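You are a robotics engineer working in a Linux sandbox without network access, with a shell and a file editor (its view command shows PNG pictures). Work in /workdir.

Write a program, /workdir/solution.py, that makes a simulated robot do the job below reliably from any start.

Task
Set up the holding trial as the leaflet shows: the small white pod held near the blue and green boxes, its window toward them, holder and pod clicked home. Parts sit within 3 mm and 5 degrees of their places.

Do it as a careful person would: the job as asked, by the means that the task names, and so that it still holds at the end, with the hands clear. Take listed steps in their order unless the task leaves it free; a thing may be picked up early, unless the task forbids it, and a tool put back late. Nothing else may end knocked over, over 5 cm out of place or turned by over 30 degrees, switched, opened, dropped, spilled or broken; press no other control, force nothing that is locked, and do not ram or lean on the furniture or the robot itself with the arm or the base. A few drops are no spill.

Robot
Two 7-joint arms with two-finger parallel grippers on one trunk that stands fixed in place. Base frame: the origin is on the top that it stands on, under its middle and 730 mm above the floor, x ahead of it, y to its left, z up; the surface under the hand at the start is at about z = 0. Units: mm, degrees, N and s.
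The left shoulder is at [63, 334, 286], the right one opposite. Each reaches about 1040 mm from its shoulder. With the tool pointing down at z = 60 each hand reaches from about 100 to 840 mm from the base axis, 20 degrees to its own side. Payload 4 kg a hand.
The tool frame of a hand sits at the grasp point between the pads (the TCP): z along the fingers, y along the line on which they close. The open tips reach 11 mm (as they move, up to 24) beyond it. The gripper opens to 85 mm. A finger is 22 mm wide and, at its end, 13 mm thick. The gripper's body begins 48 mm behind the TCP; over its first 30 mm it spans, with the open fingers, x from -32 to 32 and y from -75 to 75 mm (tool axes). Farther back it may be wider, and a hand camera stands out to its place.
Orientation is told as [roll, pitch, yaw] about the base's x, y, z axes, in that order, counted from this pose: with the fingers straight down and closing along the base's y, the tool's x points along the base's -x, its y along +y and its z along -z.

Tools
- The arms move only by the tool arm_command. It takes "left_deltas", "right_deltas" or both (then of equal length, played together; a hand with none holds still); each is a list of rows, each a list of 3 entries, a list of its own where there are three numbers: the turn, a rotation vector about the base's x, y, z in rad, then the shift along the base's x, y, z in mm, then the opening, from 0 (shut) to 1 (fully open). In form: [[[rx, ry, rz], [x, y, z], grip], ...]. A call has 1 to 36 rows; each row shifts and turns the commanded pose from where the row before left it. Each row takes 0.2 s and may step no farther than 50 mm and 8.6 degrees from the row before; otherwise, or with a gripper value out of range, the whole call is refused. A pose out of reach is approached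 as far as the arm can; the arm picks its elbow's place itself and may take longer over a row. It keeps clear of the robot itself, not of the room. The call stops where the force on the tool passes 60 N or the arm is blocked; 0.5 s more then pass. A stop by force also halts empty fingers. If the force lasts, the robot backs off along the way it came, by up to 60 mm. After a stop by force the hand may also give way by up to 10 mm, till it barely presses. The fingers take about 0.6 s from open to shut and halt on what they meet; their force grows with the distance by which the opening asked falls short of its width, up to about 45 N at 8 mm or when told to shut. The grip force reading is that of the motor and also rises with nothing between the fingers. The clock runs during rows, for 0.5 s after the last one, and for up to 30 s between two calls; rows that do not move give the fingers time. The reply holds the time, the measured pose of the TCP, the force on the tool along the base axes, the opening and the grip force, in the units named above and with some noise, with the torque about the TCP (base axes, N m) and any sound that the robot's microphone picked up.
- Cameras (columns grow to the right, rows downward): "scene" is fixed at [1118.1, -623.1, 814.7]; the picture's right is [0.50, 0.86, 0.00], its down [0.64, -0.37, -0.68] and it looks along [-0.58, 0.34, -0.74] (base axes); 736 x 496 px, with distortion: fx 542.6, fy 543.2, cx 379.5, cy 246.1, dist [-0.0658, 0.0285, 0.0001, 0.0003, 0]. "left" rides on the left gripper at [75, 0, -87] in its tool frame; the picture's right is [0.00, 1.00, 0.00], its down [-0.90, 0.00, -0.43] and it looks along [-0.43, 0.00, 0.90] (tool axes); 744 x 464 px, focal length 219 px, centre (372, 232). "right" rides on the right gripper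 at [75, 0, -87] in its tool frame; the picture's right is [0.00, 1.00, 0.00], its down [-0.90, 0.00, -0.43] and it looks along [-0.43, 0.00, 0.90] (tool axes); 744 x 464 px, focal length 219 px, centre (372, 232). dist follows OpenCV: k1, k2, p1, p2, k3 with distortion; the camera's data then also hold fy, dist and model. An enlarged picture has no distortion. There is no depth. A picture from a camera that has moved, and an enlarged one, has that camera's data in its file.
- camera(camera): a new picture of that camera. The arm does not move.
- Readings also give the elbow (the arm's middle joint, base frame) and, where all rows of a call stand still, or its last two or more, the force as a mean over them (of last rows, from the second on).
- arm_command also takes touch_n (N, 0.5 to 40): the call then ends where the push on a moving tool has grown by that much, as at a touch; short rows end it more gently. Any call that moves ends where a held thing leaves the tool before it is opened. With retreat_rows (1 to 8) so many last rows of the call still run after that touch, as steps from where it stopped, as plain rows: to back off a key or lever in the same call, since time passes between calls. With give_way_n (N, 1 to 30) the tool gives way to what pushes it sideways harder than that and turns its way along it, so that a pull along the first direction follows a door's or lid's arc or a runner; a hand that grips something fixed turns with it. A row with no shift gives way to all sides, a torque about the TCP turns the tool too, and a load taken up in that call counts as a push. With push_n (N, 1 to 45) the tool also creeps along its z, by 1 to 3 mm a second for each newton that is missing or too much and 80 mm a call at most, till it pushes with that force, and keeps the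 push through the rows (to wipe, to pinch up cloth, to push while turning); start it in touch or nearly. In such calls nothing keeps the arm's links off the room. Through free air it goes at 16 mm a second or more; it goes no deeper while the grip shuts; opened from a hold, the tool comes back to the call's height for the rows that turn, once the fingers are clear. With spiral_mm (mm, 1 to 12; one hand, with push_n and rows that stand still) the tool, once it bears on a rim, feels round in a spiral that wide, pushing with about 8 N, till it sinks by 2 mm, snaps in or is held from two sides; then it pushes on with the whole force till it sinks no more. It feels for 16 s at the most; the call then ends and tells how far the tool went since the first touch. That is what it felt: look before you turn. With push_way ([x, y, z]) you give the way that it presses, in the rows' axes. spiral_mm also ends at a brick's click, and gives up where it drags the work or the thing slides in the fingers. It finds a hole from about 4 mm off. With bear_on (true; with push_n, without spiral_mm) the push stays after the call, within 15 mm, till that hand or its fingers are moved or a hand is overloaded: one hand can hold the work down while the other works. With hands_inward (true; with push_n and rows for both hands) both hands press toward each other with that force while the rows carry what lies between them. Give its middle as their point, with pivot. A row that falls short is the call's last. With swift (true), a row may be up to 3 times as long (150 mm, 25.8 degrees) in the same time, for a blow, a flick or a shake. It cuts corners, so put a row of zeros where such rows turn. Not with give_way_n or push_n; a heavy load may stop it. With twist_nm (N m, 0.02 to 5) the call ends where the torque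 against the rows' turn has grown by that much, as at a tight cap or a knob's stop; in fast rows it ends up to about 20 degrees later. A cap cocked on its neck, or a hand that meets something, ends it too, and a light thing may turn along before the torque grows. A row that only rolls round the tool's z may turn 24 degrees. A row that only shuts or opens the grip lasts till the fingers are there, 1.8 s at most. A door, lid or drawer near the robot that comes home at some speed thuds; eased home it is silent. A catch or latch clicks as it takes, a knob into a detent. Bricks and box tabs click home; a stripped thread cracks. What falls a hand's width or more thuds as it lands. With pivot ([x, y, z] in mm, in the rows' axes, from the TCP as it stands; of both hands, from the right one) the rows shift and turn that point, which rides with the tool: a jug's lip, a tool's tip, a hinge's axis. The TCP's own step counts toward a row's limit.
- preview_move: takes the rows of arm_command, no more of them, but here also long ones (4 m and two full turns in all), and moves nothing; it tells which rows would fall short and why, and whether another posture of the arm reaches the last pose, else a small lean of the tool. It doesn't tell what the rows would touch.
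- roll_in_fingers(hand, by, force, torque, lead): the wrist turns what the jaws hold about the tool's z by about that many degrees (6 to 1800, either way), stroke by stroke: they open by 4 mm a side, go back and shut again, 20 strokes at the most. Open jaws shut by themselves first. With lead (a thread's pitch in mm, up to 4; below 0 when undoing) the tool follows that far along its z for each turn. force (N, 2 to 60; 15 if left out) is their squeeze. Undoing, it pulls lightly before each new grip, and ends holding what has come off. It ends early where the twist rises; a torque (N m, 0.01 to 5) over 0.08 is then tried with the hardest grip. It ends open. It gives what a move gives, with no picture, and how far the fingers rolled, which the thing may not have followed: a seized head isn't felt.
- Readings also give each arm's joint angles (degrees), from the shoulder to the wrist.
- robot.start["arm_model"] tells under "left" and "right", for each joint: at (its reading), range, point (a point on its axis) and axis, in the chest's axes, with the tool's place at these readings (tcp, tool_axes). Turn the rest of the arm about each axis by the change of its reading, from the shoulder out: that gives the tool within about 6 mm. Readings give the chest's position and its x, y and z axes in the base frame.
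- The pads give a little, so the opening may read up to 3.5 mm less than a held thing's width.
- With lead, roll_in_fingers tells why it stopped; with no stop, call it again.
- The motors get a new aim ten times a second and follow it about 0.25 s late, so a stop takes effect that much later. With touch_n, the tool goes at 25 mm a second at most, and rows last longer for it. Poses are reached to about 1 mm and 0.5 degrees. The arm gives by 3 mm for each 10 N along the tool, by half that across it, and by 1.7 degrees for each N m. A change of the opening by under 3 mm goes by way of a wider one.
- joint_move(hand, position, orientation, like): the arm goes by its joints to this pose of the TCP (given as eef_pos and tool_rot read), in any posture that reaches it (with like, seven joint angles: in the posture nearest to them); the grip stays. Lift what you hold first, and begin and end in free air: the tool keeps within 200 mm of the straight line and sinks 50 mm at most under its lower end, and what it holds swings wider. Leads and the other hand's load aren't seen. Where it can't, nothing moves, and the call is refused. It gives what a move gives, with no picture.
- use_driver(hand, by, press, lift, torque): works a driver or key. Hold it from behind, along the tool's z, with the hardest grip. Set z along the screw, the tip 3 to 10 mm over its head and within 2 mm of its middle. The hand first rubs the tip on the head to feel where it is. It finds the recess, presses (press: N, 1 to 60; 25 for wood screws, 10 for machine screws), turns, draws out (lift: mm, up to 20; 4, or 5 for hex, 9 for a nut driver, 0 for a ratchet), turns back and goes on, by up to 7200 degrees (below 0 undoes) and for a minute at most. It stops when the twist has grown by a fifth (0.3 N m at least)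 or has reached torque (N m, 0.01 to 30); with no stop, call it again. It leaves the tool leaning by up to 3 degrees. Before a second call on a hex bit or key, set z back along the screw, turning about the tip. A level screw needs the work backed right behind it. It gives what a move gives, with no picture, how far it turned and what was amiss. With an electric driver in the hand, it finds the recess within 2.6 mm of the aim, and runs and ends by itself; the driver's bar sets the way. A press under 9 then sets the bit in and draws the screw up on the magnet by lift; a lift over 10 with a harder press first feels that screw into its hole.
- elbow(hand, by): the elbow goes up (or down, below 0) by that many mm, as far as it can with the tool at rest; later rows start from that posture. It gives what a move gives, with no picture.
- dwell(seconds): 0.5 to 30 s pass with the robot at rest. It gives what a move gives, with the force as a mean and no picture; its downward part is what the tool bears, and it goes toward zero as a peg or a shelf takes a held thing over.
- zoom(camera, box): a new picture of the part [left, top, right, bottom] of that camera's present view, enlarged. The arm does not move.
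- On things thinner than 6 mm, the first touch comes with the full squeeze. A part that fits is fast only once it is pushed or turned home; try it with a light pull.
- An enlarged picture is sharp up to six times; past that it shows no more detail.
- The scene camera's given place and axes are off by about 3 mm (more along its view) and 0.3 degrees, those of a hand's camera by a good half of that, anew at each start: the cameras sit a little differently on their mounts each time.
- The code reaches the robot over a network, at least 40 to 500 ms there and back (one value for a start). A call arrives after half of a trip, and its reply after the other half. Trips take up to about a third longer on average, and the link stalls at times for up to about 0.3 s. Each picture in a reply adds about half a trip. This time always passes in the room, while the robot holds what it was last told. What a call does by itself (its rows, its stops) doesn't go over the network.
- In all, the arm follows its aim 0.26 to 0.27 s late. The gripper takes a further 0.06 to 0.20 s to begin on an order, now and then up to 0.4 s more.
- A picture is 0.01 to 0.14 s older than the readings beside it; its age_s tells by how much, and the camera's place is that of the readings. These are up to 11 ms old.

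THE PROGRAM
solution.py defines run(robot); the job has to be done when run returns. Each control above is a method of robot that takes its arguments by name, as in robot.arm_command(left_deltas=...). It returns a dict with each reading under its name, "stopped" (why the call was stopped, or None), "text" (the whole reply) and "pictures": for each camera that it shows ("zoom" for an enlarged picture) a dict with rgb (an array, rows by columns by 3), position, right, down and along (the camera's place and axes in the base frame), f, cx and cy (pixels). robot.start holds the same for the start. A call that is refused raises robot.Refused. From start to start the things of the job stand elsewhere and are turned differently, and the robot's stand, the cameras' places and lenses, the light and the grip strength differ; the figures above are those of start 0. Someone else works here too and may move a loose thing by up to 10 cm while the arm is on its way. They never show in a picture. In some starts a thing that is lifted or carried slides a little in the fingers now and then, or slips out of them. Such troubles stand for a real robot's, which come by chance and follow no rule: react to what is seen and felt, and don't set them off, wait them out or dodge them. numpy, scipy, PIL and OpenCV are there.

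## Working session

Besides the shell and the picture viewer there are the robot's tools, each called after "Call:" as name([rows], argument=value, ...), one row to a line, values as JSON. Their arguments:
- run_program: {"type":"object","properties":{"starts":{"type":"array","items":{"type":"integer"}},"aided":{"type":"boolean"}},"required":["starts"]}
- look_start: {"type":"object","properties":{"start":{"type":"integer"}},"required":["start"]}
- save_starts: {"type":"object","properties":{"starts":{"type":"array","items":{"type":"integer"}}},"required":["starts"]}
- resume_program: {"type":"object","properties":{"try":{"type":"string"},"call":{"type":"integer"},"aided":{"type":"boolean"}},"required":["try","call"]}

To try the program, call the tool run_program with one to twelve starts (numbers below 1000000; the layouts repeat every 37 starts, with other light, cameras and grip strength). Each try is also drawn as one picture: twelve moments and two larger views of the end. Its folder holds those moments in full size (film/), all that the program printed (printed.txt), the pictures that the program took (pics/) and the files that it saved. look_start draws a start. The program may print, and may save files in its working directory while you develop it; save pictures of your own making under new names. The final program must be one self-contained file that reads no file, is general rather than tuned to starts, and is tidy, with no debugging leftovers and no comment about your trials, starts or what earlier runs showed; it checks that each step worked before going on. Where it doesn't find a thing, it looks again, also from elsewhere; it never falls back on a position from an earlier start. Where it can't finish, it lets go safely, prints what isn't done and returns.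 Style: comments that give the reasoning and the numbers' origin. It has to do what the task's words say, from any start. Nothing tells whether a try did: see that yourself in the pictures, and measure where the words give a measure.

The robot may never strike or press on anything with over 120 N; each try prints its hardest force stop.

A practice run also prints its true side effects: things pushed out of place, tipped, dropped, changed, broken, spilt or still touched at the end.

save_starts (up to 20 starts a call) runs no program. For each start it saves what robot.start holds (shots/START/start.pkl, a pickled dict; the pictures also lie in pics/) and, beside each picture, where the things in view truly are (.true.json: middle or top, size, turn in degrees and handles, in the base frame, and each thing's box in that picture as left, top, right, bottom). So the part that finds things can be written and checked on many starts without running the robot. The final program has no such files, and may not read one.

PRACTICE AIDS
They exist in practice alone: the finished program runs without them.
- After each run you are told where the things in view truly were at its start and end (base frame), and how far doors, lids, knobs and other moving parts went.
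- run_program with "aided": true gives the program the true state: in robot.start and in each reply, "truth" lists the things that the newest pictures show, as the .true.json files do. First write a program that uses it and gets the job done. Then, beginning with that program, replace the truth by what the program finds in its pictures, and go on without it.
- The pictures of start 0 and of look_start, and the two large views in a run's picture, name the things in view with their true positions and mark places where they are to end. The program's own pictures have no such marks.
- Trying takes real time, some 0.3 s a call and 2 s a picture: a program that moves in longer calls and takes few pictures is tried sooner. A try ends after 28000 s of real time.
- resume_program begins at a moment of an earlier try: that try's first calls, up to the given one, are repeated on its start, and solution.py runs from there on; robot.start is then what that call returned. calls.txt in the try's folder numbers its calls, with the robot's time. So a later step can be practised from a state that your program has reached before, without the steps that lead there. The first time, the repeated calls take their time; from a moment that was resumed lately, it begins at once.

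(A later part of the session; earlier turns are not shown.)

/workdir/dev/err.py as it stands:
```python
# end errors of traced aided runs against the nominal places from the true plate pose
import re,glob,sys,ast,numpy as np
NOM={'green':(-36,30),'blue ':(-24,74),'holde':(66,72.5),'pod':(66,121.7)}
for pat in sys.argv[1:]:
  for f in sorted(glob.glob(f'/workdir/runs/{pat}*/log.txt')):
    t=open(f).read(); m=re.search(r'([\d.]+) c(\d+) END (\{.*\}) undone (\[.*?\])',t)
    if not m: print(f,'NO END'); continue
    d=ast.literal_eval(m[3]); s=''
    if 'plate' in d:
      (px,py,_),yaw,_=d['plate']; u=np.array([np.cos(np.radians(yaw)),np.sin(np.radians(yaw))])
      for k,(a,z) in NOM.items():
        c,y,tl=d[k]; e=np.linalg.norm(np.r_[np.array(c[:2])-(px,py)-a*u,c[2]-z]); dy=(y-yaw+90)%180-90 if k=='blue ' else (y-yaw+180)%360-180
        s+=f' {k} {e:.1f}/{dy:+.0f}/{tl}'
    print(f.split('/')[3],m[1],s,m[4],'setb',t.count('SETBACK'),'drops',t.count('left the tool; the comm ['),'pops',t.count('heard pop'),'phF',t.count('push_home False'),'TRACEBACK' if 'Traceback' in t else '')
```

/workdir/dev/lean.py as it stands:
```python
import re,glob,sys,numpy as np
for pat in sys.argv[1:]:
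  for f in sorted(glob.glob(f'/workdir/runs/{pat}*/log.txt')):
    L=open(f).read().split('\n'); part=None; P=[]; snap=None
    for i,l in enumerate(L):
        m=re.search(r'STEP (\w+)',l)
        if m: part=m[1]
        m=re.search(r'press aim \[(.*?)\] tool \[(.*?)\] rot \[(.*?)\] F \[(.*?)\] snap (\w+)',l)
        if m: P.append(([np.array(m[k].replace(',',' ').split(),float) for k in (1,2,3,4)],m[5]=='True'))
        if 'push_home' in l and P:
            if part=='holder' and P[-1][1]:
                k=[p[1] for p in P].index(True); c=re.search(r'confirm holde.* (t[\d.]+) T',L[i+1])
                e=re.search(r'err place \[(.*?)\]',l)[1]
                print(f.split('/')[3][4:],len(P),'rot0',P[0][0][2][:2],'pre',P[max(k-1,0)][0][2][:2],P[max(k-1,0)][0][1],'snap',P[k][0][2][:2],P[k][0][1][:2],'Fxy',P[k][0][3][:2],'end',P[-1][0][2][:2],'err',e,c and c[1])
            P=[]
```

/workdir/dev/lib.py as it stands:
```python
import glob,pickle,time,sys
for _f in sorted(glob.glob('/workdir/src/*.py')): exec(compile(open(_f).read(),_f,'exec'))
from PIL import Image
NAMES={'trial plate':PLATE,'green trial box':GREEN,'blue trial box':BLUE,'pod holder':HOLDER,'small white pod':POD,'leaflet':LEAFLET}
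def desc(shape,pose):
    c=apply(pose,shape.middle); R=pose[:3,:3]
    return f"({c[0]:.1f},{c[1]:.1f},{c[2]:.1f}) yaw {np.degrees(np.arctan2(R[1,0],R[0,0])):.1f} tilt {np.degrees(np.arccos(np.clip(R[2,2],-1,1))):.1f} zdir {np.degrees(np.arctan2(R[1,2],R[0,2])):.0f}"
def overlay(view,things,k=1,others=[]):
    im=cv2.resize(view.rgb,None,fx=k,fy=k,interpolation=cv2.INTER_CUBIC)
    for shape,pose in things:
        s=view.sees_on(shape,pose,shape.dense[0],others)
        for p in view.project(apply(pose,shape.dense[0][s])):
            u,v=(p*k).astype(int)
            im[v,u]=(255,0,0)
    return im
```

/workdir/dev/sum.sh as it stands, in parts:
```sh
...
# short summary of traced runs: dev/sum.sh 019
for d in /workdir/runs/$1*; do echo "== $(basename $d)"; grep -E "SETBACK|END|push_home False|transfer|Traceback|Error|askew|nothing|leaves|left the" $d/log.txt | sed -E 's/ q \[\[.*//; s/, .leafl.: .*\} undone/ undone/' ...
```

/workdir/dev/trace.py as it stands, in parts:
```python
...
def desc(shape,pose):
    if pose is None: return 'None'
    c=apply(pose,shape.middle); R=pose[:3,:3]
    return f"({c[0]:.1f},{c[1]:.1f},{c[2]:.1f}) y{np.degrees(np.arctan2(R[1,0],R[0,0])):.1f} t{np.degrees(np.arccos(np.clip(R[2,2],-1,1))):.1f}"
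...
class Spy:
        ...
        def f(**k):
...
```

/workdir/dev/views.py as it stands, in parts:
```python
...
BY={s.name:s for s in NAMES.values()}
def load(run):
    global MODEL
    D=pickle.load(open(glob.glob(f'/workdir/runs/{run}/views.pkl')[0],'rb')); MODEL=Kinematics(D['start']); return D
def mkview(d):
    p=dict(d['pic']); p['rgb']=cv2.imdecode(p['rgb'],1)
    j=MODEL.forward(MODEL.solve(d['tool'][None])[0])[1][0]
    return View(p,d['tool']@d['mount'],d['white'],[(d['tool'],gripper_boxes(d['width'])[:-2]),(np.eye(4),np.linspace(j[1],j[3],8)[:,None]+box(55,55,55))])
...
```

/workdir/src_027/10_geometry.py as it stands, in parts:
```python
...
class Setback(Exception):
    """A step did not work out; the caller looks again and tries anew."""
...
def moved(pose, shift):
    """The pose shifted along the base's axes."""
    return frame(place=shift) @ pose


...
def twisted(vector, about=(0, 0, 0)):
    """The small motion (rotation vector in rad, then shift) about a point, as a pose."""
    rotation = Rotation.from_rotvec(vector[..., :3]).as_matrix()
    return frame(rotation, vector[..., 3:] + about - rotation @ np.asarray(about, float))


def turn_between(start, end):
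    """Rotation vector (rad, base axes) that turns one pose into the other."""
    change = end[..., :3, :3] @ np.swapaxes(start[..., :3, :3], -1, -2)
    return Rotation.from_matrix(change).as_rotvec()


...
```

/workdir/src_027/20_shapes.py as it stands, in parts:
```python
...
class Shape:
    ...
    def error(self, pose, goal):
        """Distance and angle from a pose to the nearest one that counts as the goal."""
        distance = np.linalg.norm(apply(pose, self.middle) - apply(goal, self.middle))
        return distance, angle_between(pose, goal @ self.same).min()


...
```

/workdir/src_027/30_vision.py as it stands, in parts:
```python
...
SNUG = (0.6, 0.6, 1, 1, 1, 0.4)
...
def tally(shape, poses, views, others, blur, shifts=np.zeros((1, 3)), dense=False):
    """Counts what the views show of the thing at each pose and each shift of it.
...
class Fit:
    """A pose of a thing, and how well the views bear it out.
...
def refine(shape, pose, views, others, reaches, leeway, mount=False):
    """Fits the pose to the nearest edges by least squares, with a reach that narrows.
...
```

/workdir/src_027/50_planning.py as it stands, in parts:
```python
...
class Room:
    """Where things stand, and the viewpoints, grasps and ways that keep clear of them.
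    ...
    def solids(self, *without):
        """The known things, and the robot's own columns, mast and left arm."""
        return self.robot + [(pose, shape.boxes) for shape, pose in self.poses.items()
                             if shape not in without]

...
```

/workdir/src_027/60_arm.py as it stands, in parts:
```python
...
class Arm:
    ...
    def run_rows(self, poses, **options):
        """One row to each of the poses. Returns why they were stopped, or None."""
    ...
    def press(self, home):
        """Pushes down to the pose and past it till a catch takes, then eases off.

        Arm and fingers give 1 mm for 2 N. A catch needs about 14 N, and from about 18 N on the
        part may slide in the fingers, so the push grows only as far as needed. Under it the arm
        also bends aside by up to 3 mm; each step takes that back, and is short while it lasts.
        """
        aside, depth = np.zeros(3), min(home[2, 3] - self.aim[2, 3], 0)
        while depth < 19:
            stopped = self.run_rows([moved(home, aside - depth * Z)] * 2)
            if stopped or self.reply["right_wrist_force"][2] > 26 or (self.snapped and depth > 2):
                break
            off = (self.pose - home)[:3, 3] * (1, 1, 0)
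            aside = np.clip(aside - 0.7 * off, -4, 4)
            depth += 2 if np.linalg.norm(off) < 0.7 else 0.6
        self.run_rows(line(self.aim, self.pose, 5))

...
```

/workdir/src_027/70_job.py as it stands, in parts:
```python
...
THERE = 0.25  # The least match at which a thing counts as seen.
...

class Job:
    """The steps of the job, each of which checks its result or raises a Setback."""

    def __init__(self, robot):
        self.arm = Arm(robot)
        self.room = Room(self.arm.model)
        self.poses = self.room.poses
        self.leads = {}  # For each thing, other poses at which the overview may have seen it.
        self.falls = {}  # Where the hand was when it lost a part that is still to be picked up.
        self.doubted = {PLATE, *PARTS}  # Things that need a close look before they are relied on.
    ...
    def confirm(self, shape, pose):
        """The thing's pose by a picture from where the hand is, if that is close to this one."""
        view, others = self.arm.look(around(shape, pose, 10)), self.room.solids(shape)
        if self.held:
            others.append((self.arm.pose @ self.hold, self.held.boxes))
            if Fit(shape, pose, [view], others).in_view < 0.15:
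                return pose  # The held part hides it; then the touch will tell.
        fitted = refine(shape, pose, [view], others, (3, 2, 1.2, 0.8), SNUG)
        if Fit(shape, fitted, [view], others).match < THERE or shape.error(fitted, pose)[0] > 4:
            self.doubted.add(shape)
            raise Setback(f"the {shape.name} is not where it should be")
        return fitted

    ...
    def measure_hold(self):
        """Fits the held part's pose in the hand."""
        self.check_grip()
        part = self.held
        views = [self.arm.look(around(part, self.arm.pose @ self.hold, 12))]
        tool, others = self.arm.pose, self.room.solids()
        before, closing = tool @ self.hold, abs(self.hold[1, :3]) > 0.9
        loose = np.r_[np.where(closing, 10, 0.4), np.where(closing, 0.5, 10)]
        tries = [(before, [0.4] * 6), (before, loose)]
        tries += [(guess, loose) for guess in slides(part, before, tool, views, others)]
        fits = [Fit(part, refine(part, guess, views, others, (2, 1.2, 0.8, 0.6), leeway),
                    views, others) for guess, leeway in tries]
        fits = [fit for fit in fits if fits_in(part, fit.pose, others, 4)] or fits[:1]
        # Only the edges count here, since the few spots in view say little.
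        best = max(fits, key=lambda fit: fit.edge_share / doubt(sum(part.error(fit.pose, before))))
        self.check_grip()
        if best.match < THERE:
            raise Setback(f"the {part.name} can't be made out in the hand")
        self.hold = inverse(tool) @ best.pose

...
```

```bash
cd /workdir; cat > dev/c1.py <<'P'
exec(open('/workdir/dev/views.py').read().split("if __name__")[0])
run,name=sys.argv[1:3]; D=load(run); part=BY[name]
for i in map(int,sys.argv[3:]):
    d=D['views'][i]; r=Room(MODEL); r.poses.update({BY[k]:p for k,p in d['poses'].items()}); v=mkview(d); o=r.solids(part)
    p=refine(part,r.poses[part],[v],o,(3,2,1.2,.8),SNUG); f=Fit(part,p,[v],o)
    print(i,desc(part,p),part.error(p,r.poses[part]),f'm{f.match:.2f} edge{f.edge_share:.2f} iv{f.in_view:.2f}',np.ravel(tally(part,p[None],[v],o,.4,dense=True)).round(1),v.white)
P
OMP_NUM_THREADS=1 python3 dev/c1.py 027_start176 pod 32 33 34 46;  OMP_NUM_THREADS=1 python3 dev/views.py 027_start176 32 33 34 46; grep -B2 "SETBACK" runs/027_start148/log.txt runs/027_start166/log.txt | cut -c1-220; grep -A9 "SETBACK" runs/027_start148/log.txt | grep search | cut -c1-200
```

```text
32 (517.6,-190.3,37.0) yaw -175.1 tilt 3.1 zdir -89 (np.float64(1.0163571074413804), np.float64(1.758518356883365)) m0.46 edge0.75 iv0.70 [252.6 311.   14.7  24. ] [188. 200. 194.]
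33 (517.6,-191.9,37.1) yaw -174.6 tilt 3.5 zdir -105 (np.float64(2.51364316904213), np.float64(1.323878984225108)) m0.14 edge0.31 iv0.82 [120.6 367.    7.3  16. ] [188. 200. 194.]
34 (519.1,-192.6,34.4) yaw 3.8 tilt 0.4 zdir 43 (np.float64(0.6337831908076639), np.float64(0.2524894829483949)) m0.24 edge0.80 iv0.41 [170.1 185.    5.9  20. ] [188. 200. 194.]
46 (518.8,-192.8,34.3) yaw 3.8 tilt 0.2 zdir -103 (np.float64(0.12957445408353227), np.float64(0.8404456105636142)) m0.72 edge0.75 iv0.40 [152.6 178.    8.    8. ] [199. 211. 205.]
runs/027_start148/log.txt- 379.4 c176   transfer: none 1 1s
runs/027_start148/log.txt- 379.4 c176   transfer w38 tilt 29->60 tip [-5.  0. 31.] to (218.1,31.9,30.0) y180.0 t0.0 q [[26, 67, 0, 50, 2, 92, 5], [39, 67, 0, 76, -33, 91, 158]] 4s
runs/027_start148/log.txt: 415.3 c182 !! SETBACK in confirm : the pod is not where it should be
--
runs/027_start166/log.txt- 154.8 c45   search green v[8, 9] m0.87 e1081 iv1.5 (744.2,-519.2,21.5) y31.1 t0.1 T(744, -519, 21) y31 t0 rival m0.85 e700  13s
runs/027_start166/log.txt- 154.8 c45   transfer w56 tilt 0->0 tip [ 0.  0. 17.] to (615.8,-382.6,30.1) y135.0 t0.0 q [[-16, 73, 0, 29, 0, 78, 47], [-6, 49, 0, 81, 0, 50, 141]] 2s
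runs/027_start166/log.txt: 172.8 c51 !! SETBACK in confirm : the green box is not where it should be
 456.0 c206   search pod v[35, 36, 37, 38] m0.65 e651 iv2.0 (577.5,-138.7,11.8) y-23.9 t89.8 T(577, -139, 14) y-112 t90 rival m0.57 e515  58s
 540.3 c242   search pod v[43, 44] m0.73 e509 iv1.4 (576.8,-138.4,14.0) y64.5 t89.7 T(577, -139, 14) y-112 t90 rival m0.47 e298  5s
```

View /workdir/v.png

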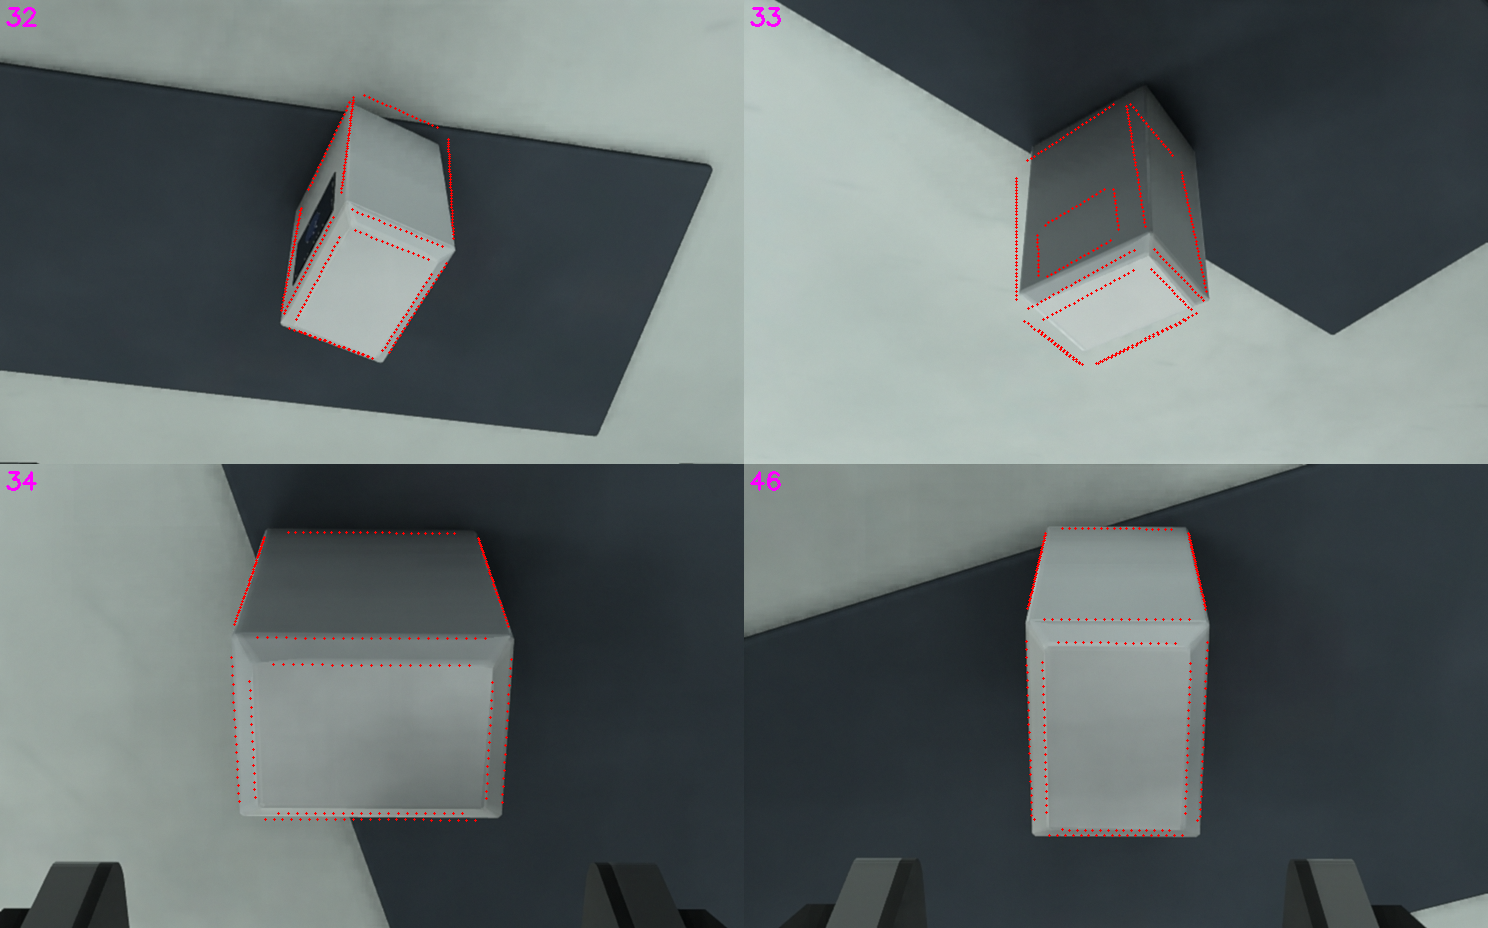

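```bash
cd /workdir; python3 - <<'P'
def sub(f,a,b):
    t=open(f).read(); assert t.count(a)==1,(f,a,t.count(a)); open(f,'w').write(t.replace(a,b))
J='src/70_job.py'
sub(J,'''class Job:
''','''def borne_out(fit):
    """Whether a thing is just where it was expected. Deep shade spoils colours, but not edges."""
    return fit.match > THERE or fit.edge_share > 2 * THERE


class Job:
''')
sub(J,'''        if Fit(shape, fitted, [view], others).match < THERE or shape.error(fitted, pose)[0] > 4:''',
'''        if not borne_out(Fit(shape, fitted, [view], others)) or shape.error(fitted, pose)[0] > 4:''')
sub(J,'''        if best.match < THERE:
            raise Setback(f"the {part.name} can't be made out''','''        if not borne_out(best):
            raise Setback(f"the {part.name} can't be made out''')
A='src/60_arm.py'
sub(A,'''        also bends aside by up to 3 mm; each step takes that back, and is short while it lasts.
        """
        aside, depth = np.zeros(3), min(home[2, 3] - self.aim[2, 3], 0)
        while depth < 19:
            stopped = self.run_rows([moved(home, aside - depth * Z)] * 2)
            if stopped or self.reply["right_wrist_force"][2] > 26 or (self.snapped and depth > 2):
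                break
            off = (self.pose - home)[:3, 3] * (1, 1, 0)
            aside = np.clip(aside - 0.7 * off, -4, 4)
            depth += 2 if np.linalg.norm(off) < 0.7 else 0.6
''','''        also bends, by up to 1 degree and 3 mm aside; each step takes that back, and is short
        while it lasts.
        """
        mend, most = np.zeros(6), np.r_[np.radians([1.5, 1.5, 0]), 4, 4, 0]
        depth = min(home[2, 3] - self.aim[2, 3], 0)
        while depth < 19:
            stopped = self.run_rows([moved(twisted(mend, home[:3, 3]) @ home, -depth * Z)] * 2)
            if stopped or self.reply["right_wrist_force"][2] > 26 or (self.snapped and depth > 2):
                break
            off = np.r_[turn_between(home, self.pose), (self.pose - home)[:3, 3]]
            mend = np.clip(mend - 0.7 * off, -most, most)
            depth += 2 if np.linalg.norm(off[3:5]) < 0.7 else 0.6
''')
P
./build.sh dev/trace.py
```

```text
1946 solution.py
```

Call:
run_program(starts=[213,250,287,189,195,202,220,221,198,190,188,196], aided=true)

```text
start 213: the program ran to its end; ended at 465 s after 232 calls; force stops 0; side effects: none; picture: runs/028_start213/film.png
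truly, at the start (base frame, mm): green trial box middle [866.0, -494.0, 21.0], turned 65.0 degrees; blue trial box middle [697.0, -626.0, 31.0], turned 60.0 degrees; pod holder middle [496.0, -367.0, 17.0], turned 119.0 degrees; small white pod middle [519.0, -193.0, 34.0], turned 4.0 degrees; leaflet middle [360.0, -568.0, 133.0], turned 140.0 degrees; trial plate middle [661.0, -428.0, 17.0], turned 135.0 degrees; parts mat middle [523.0, -231.0, 2.0], turned 111.0 degrees
truly, at the end (base frame, mm): green trial box middle [687.0, -453.0, 30.0], turned 135.0 degrees; blue trial box middle [679.0, -445.0, 74.0], turned 135.0 degrees; pod holder middle [614.0, -381.0, 73.0], turned 135.0 degrees; small white pod middle [614.0, -381.0, 122.0], turned 135.0 degrees; parts mat middle [523.0, -231.0, 2.0], turned 111.0 degrees; trial plate middle [661.0, -428.0, 17.0], turned 135.0 degrees; leaflet middle [360.0, -568.0, 133.0], turned 140.0 degrees

start 250: the program ran to its end; ended at 983 s after 423 calls; force stops 0; side effects: none; picture: runs/028_start250/film.png
truly, at the start (base frame, mm): green trial box middle [866.0, -494.0, 21.0], turned 65.0 degrees; blue trial box middle [697.0, -626.0, 31.0], turned 60.0 degrees; pod holder middle [496.0, -367.0, 17.0], turned 119.0 degrees; small white pod middle [519.0, -193.0, 34.0], turned 4.0 degrees; leaflet middle [360.0, -568.0, 133.0], turned 140.0 degrees; parts mat middle [523.0, -231.0, 2.0], turned 111.0 degrees; trial plate middle [661.0, -428.0, 17.0], turned 135.0 degrees
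truly, at the end (base frame, mm): green trial box middle [687.0, -453.0, 30.0], turned 135.0 degrees; blue trial box middle [678.0, -444.0, 74.0], turned -45.0 degrees; pod holder middle [615.0, -381.0, 73.0], turned 135.0 degrees; small white pod middle [616.0, -382.0, 122.0], turned 135.0 degrees; trial plate middle [661.0, -428.0, 17.0], turned 135.0 degrees; leaflet middle [360.0, -568.0, 133.0], turned 140.0 degrees; parts mat middle [523.0, -231.0, 2.0], turned 111.0 degrees
Setback: the part has slipped out of the fingers
Setback: the blue box is not where it should be
Setback: the part has slipped out of the fingers

start 287: the program ran to its end; ended at 1006 s after 471 calls; force stops 0; side effects: none; picture: runs/028_start287/film.png
truly, at the start (base frame, mm): green trial box middle [866.0, -494.0, 21.0], turned 65.0 degrees; blue trial box middle [697.0, -626.0, 31.0], turned 60.0 degrees; pod holder middle [496.0, -367.0, 17.0], turned 119.0 degrees; small white pod middle [519.0, -193.0, 34.0], turned 4.0 degrees; leaflet middle [360.0, -568.0, 133.0], turned 140.0 degrees; parts mat middle [523.0, -231.0, 2.0], turned 111.0 degrees; trial plate middle [661.0, -428.0, 17.0], turned 135.0 degrees
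truly, at the end (base frame, mm): green trial box middle [687.0, -453.0, 30.0], turned 135.0 degrees; blue trial box middle [679.0, -444.0, 74.0], turned -45.0 degrees; pod holder middle [614.0, -381.0, 73.0], turned 134.0 degrees; small white pod middle [615.0, -381.0, 123.0], turned 135.0 degrees; trial plate middle [661.0, -428.0, 17.0], turned 135.0 degrees; parts mat middle [523.0, -231.0, 2.0], turned 111.0 degrees; leaflet middle [360.0, -568.0, 133.0], turned 140.0 degrees
Setback: the part has slipped out of the fingers
Setback: the blue box is not squarely between the fingers
Setback: the blue box is not where it should be
Setback: the part has slipped out of the fingers

start 189: the program ran to its end; ended at 583 s after 280 calls; force stops 0; side effects: none; picture: runs/028_start189/film.png
truly, at the start (base frame, mm): green trial box middle [795.0, -460.0, 21.0], turned 137.0 degrees; blue trial box middle [563.0, -480.0, 31.0], turned 37.0 degrees; pod holder middle [324.0, -211.0, 61.0], turned -151.0 degrees; small white pod middle [638.0, -239.0, 30.0], turned 173.0 degrees; leaflet middle [313.0, -556.0, 133.0], turned 136.0 degrees; parts mat middle [362.0, -212.0, 2.0], turned 143.0 degrees; trial plate middle [590.0, -357.0, 17.0], turned 135.0 degrees
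truly, at the end (base frame, mm): green trial box middle [616.0, -383.0, 30.0], turned 135.0 degrees; blue trial box middle [607.0, -375.0, 74.0], turned 135.0 degrees; pod holder middle [544.0, -310.0, 73.0], turned 135.0 degrees; small white pod middle [545.0, -311.0, 122.0], turned 135.0 degrees; trial plate middle [590.0, -357.0, 17.0], turned 135.0 degrees; parts mat middle [362.0, -212.0, 2.0], turned 143.0 degrees; leaflet middle [313.0, -556.0, 133.0], turned 136.0 degrees

start 195: the program ran to its end; ended at 562 s after 286 calls; force stops 0; side effects: none; picture: runs/028_start195/film.png
truly, at the start (base frame, mm): green trial box middle [816.0, -534.0, 21.0], turned 163.0 degrees; blue trial box middle [610.0, -612.0, 31.0], turned 105.0 degrees; pod holder middle [462.0, -223.0, 61.0], turned -92.0 degrees; small white pod middle [619.0, -216.0, 30.0], turned -144.0 degrees; leaflet middle [331.0, -500.0, 133.0], turned 144.0 degrees; parts mat middle [453.0, -194.0, 2.0], turned 122.0 degrees; trial plate middle [590.0, -357.0, 17.0], turned 135.0 degrees
truly, at the end (base frame, mm): green trial box middle [616.0, -382.0, 30.0], turned 135.0 degrees; blue trial box middle [607.0, -373.0, 74.0], turned -45.0 degrees; pod holder middle [543.0, -310.0, 73.0], turned 135.0 degrees; small white pod middle [544.0, -311.0, 122.0], turned 135.0 degrees; trial plate middle [590.0, -357.0, 17.0], turned 135.0 degrees; parts mat middle [453.0, -194.0, 2.0], turned 122.0 degrees; leaflet middle [331.0, -500.0, 133.0], turned 144.0 degrees

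start 202: the program ran to its end; ended at 679 s after 323 calls; force stops 0; side effects: none; picture: runs/028_start202/film.png
truly, at the start (base frame, mm): green trial box middle [759.0, -527.0, 21.0], turned 34.0 degrees; blue trial box middle [602.0, -574.0, 31.0], turned -180.0 degrees; pod holder middle [425.0, -193.0, 61.0], turned -101.0 degrees; small white pod middle [542.0, -174.0, 33.0], turned 166.0 degrees; leaflet middle [314.0, -514.0, 133.0], turned 136.0 degrees; trial plate middle [590.0, -357.0, 17.0], turned 135.0 degrees; parts mat middle [436.0, -140.0, 2.0], turned 107.0 degrees
truly, at the end (base frame, mm): green trial box middle [616.0, -383.0, 30.0], turned 135.0 degrees; blue trial box middle [607.0, -375.0, 74.0], turned 135.0 degrees; pod holder middle [544.0, -311.0, 73.0], turned 135.0 degrees; small white pod middle [545.0, -311.0, 123.0], turned 135.0 degrees; trial plate middle [590.0, -357.0, 17.0], turned 135.0 degrees; leaflet middle [314.0, -514.0, 133.0], turned 136.0 degrees; parts mat middle [436.0, -140.0, 2.0], turned 107.0 degrees
Setback: the green box is not where it should be

start 220: the program ran to its end; ended at 470 s after 234 calls; force stops 0; side effects: none; picture: runs/028_start220/film.png
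truly, at the start (base frame, mm): green trial box middle [628.0, -221.0, 21.0], turned 136.0 degrees; blue trial box middle [712.0, -501.0, 31.0], turned 29.0 degrees; pod holder middle [447.0, -271.0, 61.0], turned 163.0 degrees; small white pod middle [414.0, -78.0, 30.0], turned -165.0 degrees; leaflet middle [441.0, -602.0, 133.0], turned 151.0 degrees; parts mat middle [457.0, -183.0, 2.0], turned 136.0 degrees; trial plate middle [590.0, -357.0, 17.0], turned 135.0 degrees
truly, at the end (base frame, mm): green trial box middle [616.0, -382.0, 30.0], turned 135.0 degrees; blue trial box middle [607.0, -373.0, 74.0], turned 135.0 degrees; pod holder middle [544.0, -310.0, 73.0], turned 135.0 degrees; small white pod middle [545.0, -311.0, 123.0], turned 135.0 degrees; trial plate middle [590.0, -357.0, 17.0], turned 135.0 degrees; parts mat middle [457.0, -183.0, 2.0], turned 136.0 degrees; leaflet middle [441.0, -602.0, 133.0], turned 151.0 degrees

start 221: the program ran to its end; ended at 462 s after 235 calls; force stops 0; side effects: none; picture: runs/028_start221/film.png
truly, at the start (base frame, mm): green trial box middle [847.0, -468.0, 21.0], turned 173.0 degrees; blue trial box middle [650.0, -566.0, 31.0], turned 58.0 degrees; pod holder middle [389.0, -399.0, 57.0], turned -177.0 degrees; small white pod middle [500.0, -149.0, 34.0], turned 178.0 degrees; leaflet middle [334.0, -591.0, 133.0], turned 135.0 degrees; parts mat middle [431.0, -184.0, 2.0], turned 126.0 degrees; trial plate middle [590.0, -357.0, 17.0], turned 135.0 degrees
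truly, at the end (base frame, mm): green trial box middle [616.0, -383.0, 30.0], turned 135.0 degrees; blue trial box middle [607.0, -375.0, 74.0], turned 135.0 degrees; pod holder middle [544.0, -311.0, 73.0], turned 135.0 degrees; small white pod middle [545.0, -311.0, 122.0], turned 135.0 degrees; trial plate middle [590.0, -357.0, 17.0], turned 135.0 degrees; parts mat middle [431.0, -184.0, 2.0], turned 126.0 degrees; leaflet middle [334.0, -591.0, 133.0], turned 135.0 degrees

start 198: the program ran to its end; ended at 624 s after 269 calls; force stops 0; side effects: none; picture: runs/028_start198/film.png
truly, at the start (base frame, mm): green trial box middle [782.0, -539.0, 21.0], turned -65.0 degrees; blue trial box middle [623.0, -600.0, 31.0], turned 67.0 degrees; pod holder middle [272.0, -333.0, 17.0], turned 118.0 degrees; small white pod middle [268.0, -174.0, 34.0], turned 132.0 degrees; leaflet middle [362.0, -587.0, 133.0], turned 134.0 degrees; parts mat middle [266.0, -170.0, 2.0], turned 132.0 degrees; trial plate middle [520.0, -286.0, 17.0], turned 135.0 degrees
truly, at the end (base frame, mm): green trial box middle [545.0, -312.0, 30.0], turned 136.0 degrees; blue trial box middle [537.0, -303.0, 74.0], turned 136.0 degrees; pod holder middle [473.0, -239.0, 73.0], turned 135.0 degrees; small white pod middle [473.0, -240.0, 123.0], turned 135.0 degrees; trial plate middle [520.0, -286.0, 17.0], turned 135.0 degrees; leaflet middle [362.0, -587.0, 133.0], turned 134.0 degrees; parts mat middle [266.0, -170.0, 2.0], turned 132.0 degrees

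start 190: the program ran to its end; ended at 699 s after 272 calls; force stops 0; side effects: none; picture: runs/028_start190/film.png
truly, at the start (base frame, mm): green trial box middle [768.0, -532.0, 21.0], turned -43.0 degrees; blue trial box middle [607.0, -647.0, 31.0], turned 93.0 degrees; pod holder middle [315.0, -197.0, 61.0], turned 43.0 degrees; small white pod middle [337.0, -96.0, 14.0], turned -59.0 degrees; leaflet middle [291.0, -516.0, 133.0], turned 137.0 degrees; parts mat middle [354.0, -210.0, 2.0], turned 125.0 degrees; trial plate middle [590.0, -357.0, 17.0], turned 135.0 degrees
truly, at the end (base frame, mm): green trial box middle [616.0, -383.0, 30.0], turned 135.0 degrees; blue trial box middle [607.0, -375.0, 74.0], turned -45.0 degrees; pod holder middle [544.0, -309.0, 73.0], turned 135.0 degrees; small white pod middle [544.0, -309.0, 123.0], turned 135.0 degrees; parts mat middle [354.0, -210.0, 2.0], turned 125.0 degrees; trial plate middle [590.0, -357.0, 17.0], turned 135.0 degrees; leaflet middle [291.0, -516.0, 133.0], turned 137.0 degrees

start 188: the program ran to its end; ended at 834 s after 387 calls; force stops 0; side effects: none; picture: runs/028_start188/film.png
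truly, at the start (base frame, mm): green trial box middle [716.0, -490.0, 21.0], turned 24.0 degrees; blue trial box middle [633.0, -598.0, 31.0], turned -29.0 degrees; pod holder middle [392.0, -352.0, 57.0], turned 128.0 degrees; small white pod middle [465.0, -226.0, 14.0], turned -114.0 degrees; leaflet middle [338.0, -558.0, 133.0], turned 138.0 degrees; parts mat middle [381.0, -189.0, 2.0], turned 138.0 degrees; trial plate middle [590.0, -357.0, 17.0], turned 135.0 degrees
truly, at the end (base frame, mm): green trial box middle [616.0, -383.0, 30.0], turned 135.0 degrees; blue trial box middle [608.0, -375.0, 74.0], turned 135.0 degrees; pod holder middle [544.0, -310.0, 73.0], turned 135.0 degrees; small white pod middle [545.0, -310.0, 123.0], turned 135.0 degrees; trial plate middle [590.0, -357.0, 17.0], turned 135.0 degrees; parts mat middle [381.0, -189.0, 2.0], turned 138.0 degrees; leaflet middle [338.0, -558.0, 133.0], turned 138.0 degrees
Setback: the green box is not where it should be
Setback: the arm fell short

start 196: the simulator could not run this start; take another
```

```bash
cd /workdir; python3 dev/err.py 028; python3 dev/lean.py 028; grep -B8 -A4 "fell short" runs/028_start188/log.txt | cut -c1-250
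```

```text
028_start188 833.9  green 0.8/+0/0 blue  1.5/+0/0 holde 0.9/+0/1 pod 2.1/+0/1 [] setb 2 drops 0 pops 0 phF 0 
028_start189 582.6  green 0.8/+0/0 blue  1.0/+0/0 holde 0.9/+0/1 pod 1.8/+0/1 [] setb 0 drops 0 pops 1 phF 0 
028_start190 698.3  green 0.8/+0/0 blue  1.0/+0/0 holde 1.6/+0/1 pod 2.0/+0/1 [] setb 0 drops 0 pops 0 phF 0 
028_start195 562.4  green 0.7/+0/0 blue  1.0/+0/0 holde 0.7/+0/0 pod 1.0/+0/0 [] setb 0 drops 0 pops 1 phF 0 
028_start198 623.5  green 0.7/+1/0 blue  0.0/+1/0 holde 0.7/+0/0 pod 1.5/+0/0 [] setb 0 drops 0 pops 0 phF 0 
028_start202 679.4  green 0.8/+0/0 blue  1.0/+0/0 holde 1.1/+0/1 pod 2.2/+0/1 [] setb 1 drops 0 pops 1 phF 0 
028_start213 465.4  green 0.7/+0/0 blue  1.0/+0/0 holde 0.7/+0/0 pod 0.6/+0/0 [] setb 0 drops 0 pops 0 phF 0 
028_start220 470.2  green 0.7/+0/0 blue  1.0/+0/0 holde 0.9/+0/1 pod 2.2/+0/1 [] setb 0 drops 0 pops 0 phF 0 
028_start221 462.3  green 0.8/+0/0 blue  1.0/+0/0 holde 1.1/+0/1 pod 1.8/+0/1 [] setb 0 drops 0 pops 0 phF 0 
028_start250 983.3  green 0.7/+0/0 blue  1.0/+0/180 holde 0.9/+0/1 pod 1.8/+0/1 [] setb 3 drops 2 pops 0 phF 1 
028_start287 1006.3  green 0.7/+0/0 blue  1.4/+0/0 holde 0.7/-1/0 pod 1.5/+0/0 [] setb 4 drops 1 pops 0 phF 0 
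start188 12 rot0 [-0.6  0. ] pre [0.  0.1] [ 0.3 -0.2  4.4] snap [-0.1  0.1] [ 0.6 -0. ] Fxy [-0.8 -4. ] end [-0.4  0.1] err 1.1 0.4 t0.3
start189 17 rot0 [ 0.1 -0. ] pre [-0.1 -0.4] [ 0.6 -0.7  3.4] snap [ 0.  -0.2] [ 1.  -0.9] Fxy [-1.2  1.6] end [-0.1 -0. ] err 1.7 0.1 t1.0
start190 15 rot0 [-0.5  0.2] pre [ 0.2 -0.1] [1.3 0.6 1.5] snap [ 0.3 -0.4] [0.4 0.4] Fxy [ 2.1 -0.1] end [ 0.  -0.5] err 1.1 0.5 t0.9
start195 14 rot0 [ 0.2 -0.6] pre [-0.3 -0.1] [ 0.6 -0.6  2.1] snap [-0.2 -0.1] [ 0.5 -0.8] Fxy [ 0.2 -0.8] end [-0.1 -0.6] err 1.8 0.6 t0.9
start195 11 rot0 [ 0.1 -0.2] pre [-0.1 -0.1] [-0.1  0.2  4.5] snap [0.2 0.1] [ 0.2 -0.2] Fxy [-2.1 -2.5] end [ 0.2 -0.3] err 0.4 0.4 t0.1
start198 12 rot0 [-0.4 -0.1] pre [0.  0.2] [0.2 0.3 3.7] snap [ 0.1 -0.2] [-0.2  0.2] Fxy [-0.5  0.4] end [0.1 0. ] err 0.5 0.2 t0.3
start202 11 rot0 [ 0.1 -0.1] pre [-0.1 -0.4] [ 0.5 -0.4  3.9] snap [-0.2 -0.5] [ 0.1 -0. ] Fxy [ 0.7 -2.4] end [-0.2 -0.6] err 0.7 0.6 t0.5
start213 8 rot0 [-0.2 -0.1] pre [-0.2 -0.1] [ 0.4 -0.1  1.4] snap [-0.  0.] [ 0.4 -0.3] Fxy [ 0.  -2.8] end [-0.1 -0. ] err 0.4 0.2 t0.4
start220 10 rot0 [0.2 0.1] pre [0.  0.1] [0.3 0.2 4.4] snap [-0. -0.] [0.3 0. ] Fxy [-0.6  1.7] end [-0. -0.] err 1.1 0.2 t0.1
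start221 13 rot0 [-0.1  0.1] pre [ 0.2 -0.2] [ 0.5 -0.7  4.1] snap [ 0.1 -0.1] [ 0.  -0.2] Fxy [ 1.6 -1.7] end [ 0.2 -0.4] err 0.6 0.4 t0.3
start250 10 rot0 [ 0.  -0.2] pre [-0.4 -0. ] [0.7 0.6 3.9] snap [ 0.  -0.1] [ 0.8 -0.2] Fxy [ 3.2 -0.4] end [-0.1 -0.1] err 1.5 0.2 t0.6
start287 15 rot0 [ 0.  -0.1] pre [0.  0.2] [ 0.5 -0.   2. ] snap [-0.2 -0. ] [0.6 0.4] Fxy [-0.5 -2.4] end [-0.1 -0.2] err 0.8 0.5 t0.2
 520.5 c241 STEP pod
 541.8 c253   search pod v[44, 45] m0.63 e492 iv1.2 (402.0,-184.5,17.9) y125.9 t90.0 T(402, -184, 18) y154 t90 rival m0.66 e393  5s
 541.8 c253   transfer: none 1 2s
 541.8 c253   transfer w38 tilt 30->60 tip [-2.  0. 41.] to (401.9,-184.2,30.0) y90.0 t0.0 q [[6, 49, 0, 96, -20, 62, 157], [-23, 56, 0, 120, -65, 62, -4]] 1s
 582.3 c257     posture fix [ 9. -1. 16.  1. -8.  2.  8.]
 586.1 c260   confirm pod v46 m0.61 iv0.50 moved [0.7 0.2] (402.1,-184.6,18.6) y139.5 t90.2 T(402, -184, 18) y154 t90
 594.6 c266   hold v47 m0.32 change [ 0.4 -0.1  0.3] [-0.1 -0.1  0.1] (401.9,-184.1,47.7) y79.5 t90.1 T(402, -184, 47) y55 t90 2s
 611.6 c269     arm_command {} heard None stopped in row 5 : the held thing left the tool; the comma [403.0, -209.7, 103.9] w 0.1 
 613.2 c269 !! SETBACK in carry : the arm fell short
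 619.1 c272 overview (0,)
 628.7 c276     posture fix [-22.  -1. -31.  -1.   7.  -4.  -8.]
 661.0 c297   search pod v[48, 49, 50, 51] m0.71 e1133 iv2.9 (402.5,-185.7,34.4) y89.9 t0.7 T(403, -186, 34) y90 t0 rival m0.49 e810  17s
 661.0 c297 STEP blue box
```

```bash
cd /workdir; for s in 220 221; do sed -n '/STEP holder/,$p' runs/028_start$s/log.txt | sed -E 's/ q \[\[.*//' | grep -v "posture fix" | cut -c12-170 | tail -n +7; done; python3 dev/err.py 025 | cut -c1-110
```

```text
   confirm plate v29 m0.84 iv0.46 moved [0.3 0. ] (590.6,-357.1,17.3) y135.0 t0.0 T(590, -357, 17) y135 t0
     arm_command {'touch_n': 5} heard None stopped in row 19 : the force on the tool changed by as mu [543.9, -310.7, 120.0] w 44.7 
   hold v30 m0.75 change [-0.1 -0.  -0. ] [ 0.  -0.1 -0. ] (543.9,-310.3,83.8) y135.1 t0.4 T(543, -310, 83) y135 t0 4s
      press aim [ 0.   0.  11.2] tool [ 0.6 -0.2 11.5] rot [0.2 0.1 0.1] F [0.8, 0.1, -1.8] snap False
      press aim [-0.5  0.1  9.2] tool [ 0.   0.2 11.4] rot [ 0.  -0.2  0.2] F [0.6, 1.5, 1.9] snap False
      press aim [-0.5 -0.   7.2] tool [ 0.1  0.  10.9] rot [ 0.1 -0.1  0.2] F [-0.1, 3.0, 5.5] snap False
      press aim [-0.6 -0.   5.2] tool [-0.4 -0.1  7.3] rot [ 0.1 -0.3  0.2] F [1.7, 2.0, 2.4] snap False
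      press aim [-0.3  0.   3.2] tool [0.2 0.6 6.3] rot [-0.1  0.1  0.1] F [1.0, 0.7, 4.6] snap False
      press aim [-0.5 -0.4  1.2] tool [-0.3  0.3  5.7] rot [-0.  -0.   0.2] F [0.3, 1.8, 8.0] snap False
      press aim [-0.3 -0.6 -0.8] tool [0.2 0.2 5.1] rot [0.  0.2 0.2] F [-0.7, 2.6, 11.7] snap False
      press aim [-0.5 -0.7 -2.8] tool [0.3 0.2 4.4] rot [0.  0.1 0.2] F [-0.3, 3.2, 12.3] snap False
     arm_command {} heard snap None [543.7, -310.4, 110.0] w 44.7 
      press aim [-0.7 -0.9 -4.8] tool [0.3 0.  1.2] rot [-0.  -0.   0.2] F [-0.6, 1.7, 10.3] snap True
      press aim [0.3 0.  1.2] tool [0.3 0.  1.1] rot [-0.  -0.   0.2] F [0.7, 0.6, -2.2] snap True
   push_home True snapped True err place [1.1 0.2] F [0.7, 0.6, -2.2]
   confirm holde v31 m0.76 iv0.52 moved [0.6 0.1] (543.5,-309.8,73.0) y135.0 t0.1 T(543, -310, 73) y135 t0
 STEP pod
   search pod v[32, 33] m0.62 e455 iv1.5 (414.3,-78.5,30.3) y-165.2 t0.3 T(414, -78, 30) y-165 t0 rival m0.42 e308  7s
   transfer w38 tilt 0->0 tip [-10.   0.  28.] to (543.9,-310.2,122.2) y135.0 t0.1
   confirm pod v34 m0.68 iv0.70 moved [0.1 0.3] (414.2,-78.4,30.2) y-165.3 t0.2 T(414, -78, 30) y-165 t0
   hold v35 m0.72 change [-1.  -0.1  1.1] [ 0.2  0.1 -0. ] (412.4,-80.0,59.6) y-165.4 t0.1 T(414, -80, 60) y-165 t0 4s
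   hold v36 m0.77 change [-0.  -0.1  0.2] [0.1 0.4 0. ] (545.9,-310.5,179.5) y135.2 t0.5 T(547, -311, 181) y135 t0 3s
   confirm holde v37 m0.72 iv0.28 moved [0.1 0.3] (543.5,-310.0,73.1) y135.0 t0.4 T(543, -310, 73) y135 t0
     arm_command {'touch_n': 5} heard None stopped in row 33 : the force on the tool changed by as mu [553.2, -318.1, 156.7] w 38.3 
     arm_command {'push_n': 8, 'spiral_mm': 3} heard snap stopped in row 3 : it sank and bears again, or is held fro [553.5, -319.2, 143.6] w 38.3 [-0.3, -0.5,
   hold v38 m0.73 change [-0.4  0.  -0.2] [-0.  -1.1  0.1] (544.6,-310.4,121.6) y134.9 t1.8 T(546, -311, 123) y135 t1 3s
      press aim [0. 0. 0.] tool [-0.9  1.  -0.6] rot [0.2 0.3 0. ] F [-1.5, 2.6, -0.6] snap True
      press aim [ 0.6 -0.7 -0.6] tool [-0.7  1.  -0.6] rot [0.3 0.3 0. ] F [-2.1, 2.9, 0.0] snap True
      press aim [ 1.1 -1.5 -1.2] tool [-0.6  0.8 -0.7] rot [0.3 0.3 0. ] F [-3.5, 2.9, 1.5] snap True
      press aim [ 1.4 -2.1 -1.8] tool [ 0.3  0.4 -1. ] rot [-0.3  0.1  0.1] F [-3.0, 2.1, 1.1] snap True
      press aim [ 1.2 -2.4 -3.8] tool [ 0.5  0.2 -1. ] rot [-0.2 -0.   0.1] F [-4.0, 3.1, 4.7] snap True
      press aim [ 0.5  0.2 -1. ] tool [ 0.6  0.7 -1. ] rot [-0.4  0.1  0.1] F [-0.6, -0.2, 1.5] snap True
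   push_home True snapped True err place [1.3 0.5] F [-0.6, -0.2, 1.5]
   confirm pod v39 m0.77 iv0.61 moved [1.7 0.7] (545.5,-310.5,122.5) y134.9 t0.8 T(545, -311, 123) y135 t1
 STEP blue box
 STEP pod
 END {'green': ((616, -382, 30), 135.0, 0), 'blue ': ((607, -373, 74), 135.0, 0), 'holde': ((544, -310, 73), 135.0, 1), 'pod': ((545, -311, 123), 135.0, 1), 'l
   confirm plate v29 m0.84 iv0.45 moved [0.1 0.1] (590.2,-357.3,17.1) y135.1 t0.1 T(590, -357, 17) y135 t0
     arm_command {'touch_n': 5} heard None stopped in row 16 : the force on the tool changed by as mu [543.8, -310.4, 127.5] w 45.2 
     arm_command {'push_n': 8, 'spiral_mm': 3} heard None stopped in row 3 : it sank and bears again, or is held fro [544.5, -311.2, 116.4] w 45.2 [0.6, -0.5, 
   hold v30 m0.77 change [ 0.   0.  -0.2] [-0.1 -0.3  0. ] (543.8,-310.7,78.7) y135.1 t1.1 T(544, -311, 78) y135 t1 4s
      press aim [0.  0.  6.1] tool [-0.2  0.1  6.1] rot [-0.1  0.1  0. ] F [-1.4, -0.4, 0.0] snap False
      press aim [ 0.1 -0.1  4.1] tool [0.1 0.1 6. ] rot [0.  0.3 0. ] F [-1.7, 0.0, 3.1] snap False
      press aim [ 0.  -0.1  2.1] tool [ 0.6 -0.   5.9] rot [-0.1  0.3  0. ] F [-3.1, -0.2, 6.8] snap False
      press aim [-0.4 -0.1  0.1] tool [ 0.1 -0.9  5.2] rot [ 0.4 -0.6  0. ] F [-2.2, -0.2, 8.8] snap False
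      press aim [-0.5  0.5 -0.5] tool [0.8 0.1 5.1] rot [-0.3 -0.2  0. ] F [-2.4, -0.6, 9.3] snap False
      press aim [-1.1  0.4 -1.1] tool [ 0.7 -0.5  4.9] rot [ 0.1 -0.2  0. ] F [-2.3, -1.5, 9.8] snap False
      press aim [-1.6  0.8 -1.7] tool [ 1.  -0.2  4.8] rot [-0.1 -0.   0. ] F [-1.1, -2.0, 10.6] snap False
      press aim [-2.4  0.9 -2.3] tool [ 0.7 -0.3  4.7] rot [-0.1 -0.2  0. ] F [-0.6, -0.5, 12.1] snap False
      press aim [-2.9  1.2 -2.9] tool [ 0.7 -0.3  4.7] rot [-0.1 -0.2  0. ] F [0.0, -1.9, 12.0] snap False
      press aim [-3.4  1.4 -3.5] tool [ 0.3 -0.1  4.5] rot [-0.2 -0.4 -0.1] F [-0.5, -2.2, 12.6] snap False
      press aim [-3.6  1.4 -5.5] tool [ 0.5 -0.7  4.1] rot [ 0.2 -0.2 -0.1] F [0.0, -0.6, 14.2] snap False
     arm_command {} heard snap None [543.4, -310.6, 111.1] w 45.2 
      press aim [-4.   1.9 -6.1] tool [ 0.  -0.2  0.8] rot [ 0.1 -0.1 -0.1] F [1.6, -1.7, 10.7] snap True
      press aim [ 0.  -0.2  0.8] tool [-0.5 -0.2  0.6] rot [ 0.2 -0.4 -0.1] F [1.6, 2.4, -0.7] snap True
   push_home True snapped True err place [0.6 0.4] F [1.6, 2.4, -0.7]
   confirm holde v31 m0.80 iv0.52 moved [0.6 0.2] (542.8,-310.4,72.8) y135.1 t0.3 T(543, -310, 73) y135 t0
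 STEP pod
   search pod v[32, 33] m0.66 e520 iv1.5 (500.2,-148.6,34.5) y177.9 t0.7 T(500, -149, 34) y178 t0 rival m0.56 e376  7s
   transfer w38 tilt 1->0 tip [-10.   0.  28.] to (543.1,-311.0,122.0) y135.1 t0.3
   confirm pod v34 m0.77 iv0.70 moved [0.2 0.8] (500.3,-148.7,34.7) y178.0 t0.1 T(500, -149, 34) y178 t0
   hold v35 m0.72 change [-0.4  0.1  0.9] [ 0.   0.2 -0. ] (501.1,-147.4,64.5) y177.9 t0.2 T(501, -147, 65) y178 t0 3s
   hold v36 m0.73 change [-0.1 -0.   2.7] [ 0.1  3.1 -0. ] (544.3,-311.2,175.8) y135.2 t3.0 T(545, -312, 176) y135 t3 3s
   confirm holde v37 m0.71 iv0.26 moved [0.5 0.2] (542.5,-310.0,72.9) y135.0 t0.4 T(543, -310, 73) y135 t0
     arm_command {'touch_n': 5} heard snap stopped in row 3 : the force on the tool changed by as muc [551.9, -319.2, 146.3] w 38.1 
   hold v38 m0.70 change [ 0.1  0.  -0.1] [-0.  -0.1 -0. ] (543.4,-310.9,122.3) y135.2 t0.3 T(544, -311, 123) y135 t0 3s
      press aim [0.  0.  0.2] tool [0.3 0.1 0.2] rot [ 0.  -0.   0.2] F [0.8, -0.1, -0.4] snap True
      press aim [-0.2 -0.1 -1.8] tool [0.4 0.1 0.1] rot [0.1 0.1 0.2] F [-1.3, -0.4, 3.8] snap True
      press aim [-0.5 -0.2 -3.8] tool [0.7 0.  0.1] rot [0.1 0.1 0.2] F [-0.9, -0.8, 7.0] snap True
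      press aim [0.7 0.  0.1] tool [0.8 0.1 0.1] rot [0.1 0.2 0.2] F [-2.4, -0.4, 1.2] snap True
   push_home True snapped True err place [0.5 0.5] F [-2.4, -0.4, 1.2]
   confirm pod v39 m0.77 iv0.61 moved [1.5 0.5] (544.6,-311.1,122.4) y135.1 t0.6 T(545, -311, 122) y135 t1
 STEP blue box
 STEP pod
 END {'green': ((616, -383, 30), 135.0, 0), 'blue ': ((607, -375, 74), 135.0, 0), 'holde': ((544, -311, 73), 135.0, 1), 'pod': ((545, -311, 122), 135.0, 1), 'l
025_start102 721.5  green 0.7/+0/0 blue  1.0/+0/0 holde 0.7/+0/0 pod 1.4/+0/0 [] setb 2 drops 0 pops 0 phF 2 
025_start104 544.4  green 0.8/+0/0 blue  1.5/+0/0 holde 1.1/+0/1 pod 2.4/+0/1 [] setb 0 drops 0 pops 0 phF 0 
025_start105 845.5  green 0.8/+0/0 blue  1.0/+0/0 holde 0.7/+0/0 pod 1.0/+0/0 [] setb 2 drops 1 pops 0 phF 0 
025_start109 899.3  green 0.7/+0/0 blue  1.0/+0/0 holde 1.1/+0/0 pod 1.6/+0/0 [] setb 4 drops 0 pops 0 phF 0 
025_start110 512.2  green 0.7/+0/0 blue  0.0/+0/0 holde 1.6/+0/0 pod 1.5/+0/0 [] setb 0 drops 0 pops 0 phF 0 
025_start74 653.9  green 0.7/+0/0 blue  1.0/+0/0 holde 0.9/+0/0 pod 0.8/+0/0 [] setb 1 drops 0 pops 0 phF 0 
025_start77 574.8  green 0.8/+0/0 blue  1.0/+0/0 holde 1.1/+0/1 pod 2.4/+0/1 [] setb 0 drops 0 pops 0 phF 0 
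025_start78 498.6  green 0.8/+0/0 blue  1.5/+0/0 holde 0.7/+0/0 pod 1.0/+0/0 [] setb 0 drops 0 pops 0 phF 0 
025_start79 866.4  green 0.8/+0/0 blue  1.0/+0/180 holde 0.7/+0/0 pod 1.4/+0/0 [] setb 1 drops 1 pops 0 phF 0 
025_start84 4534.0  green 0.7/+0/0 blue  1.0/+0/0 holde 0.9/+0/1 pod 1059.4/+80/90 ['blue box', 'holder', 'pod
025_start85 479.7  green 0.8/+0/0 blue  1.0/+0/0 holde 0.7/+0/0 pod 1.4/+0/0 [] setb 0 drops 0 pops 0 phF 0 
025_start91 701.7  green 0.7/+0/0 blue  1.0/+0/0 holde 0.9/+0/1 pod 1.8/+0/1 [] setb 2 drops 1 pops 0 phF 1 
```

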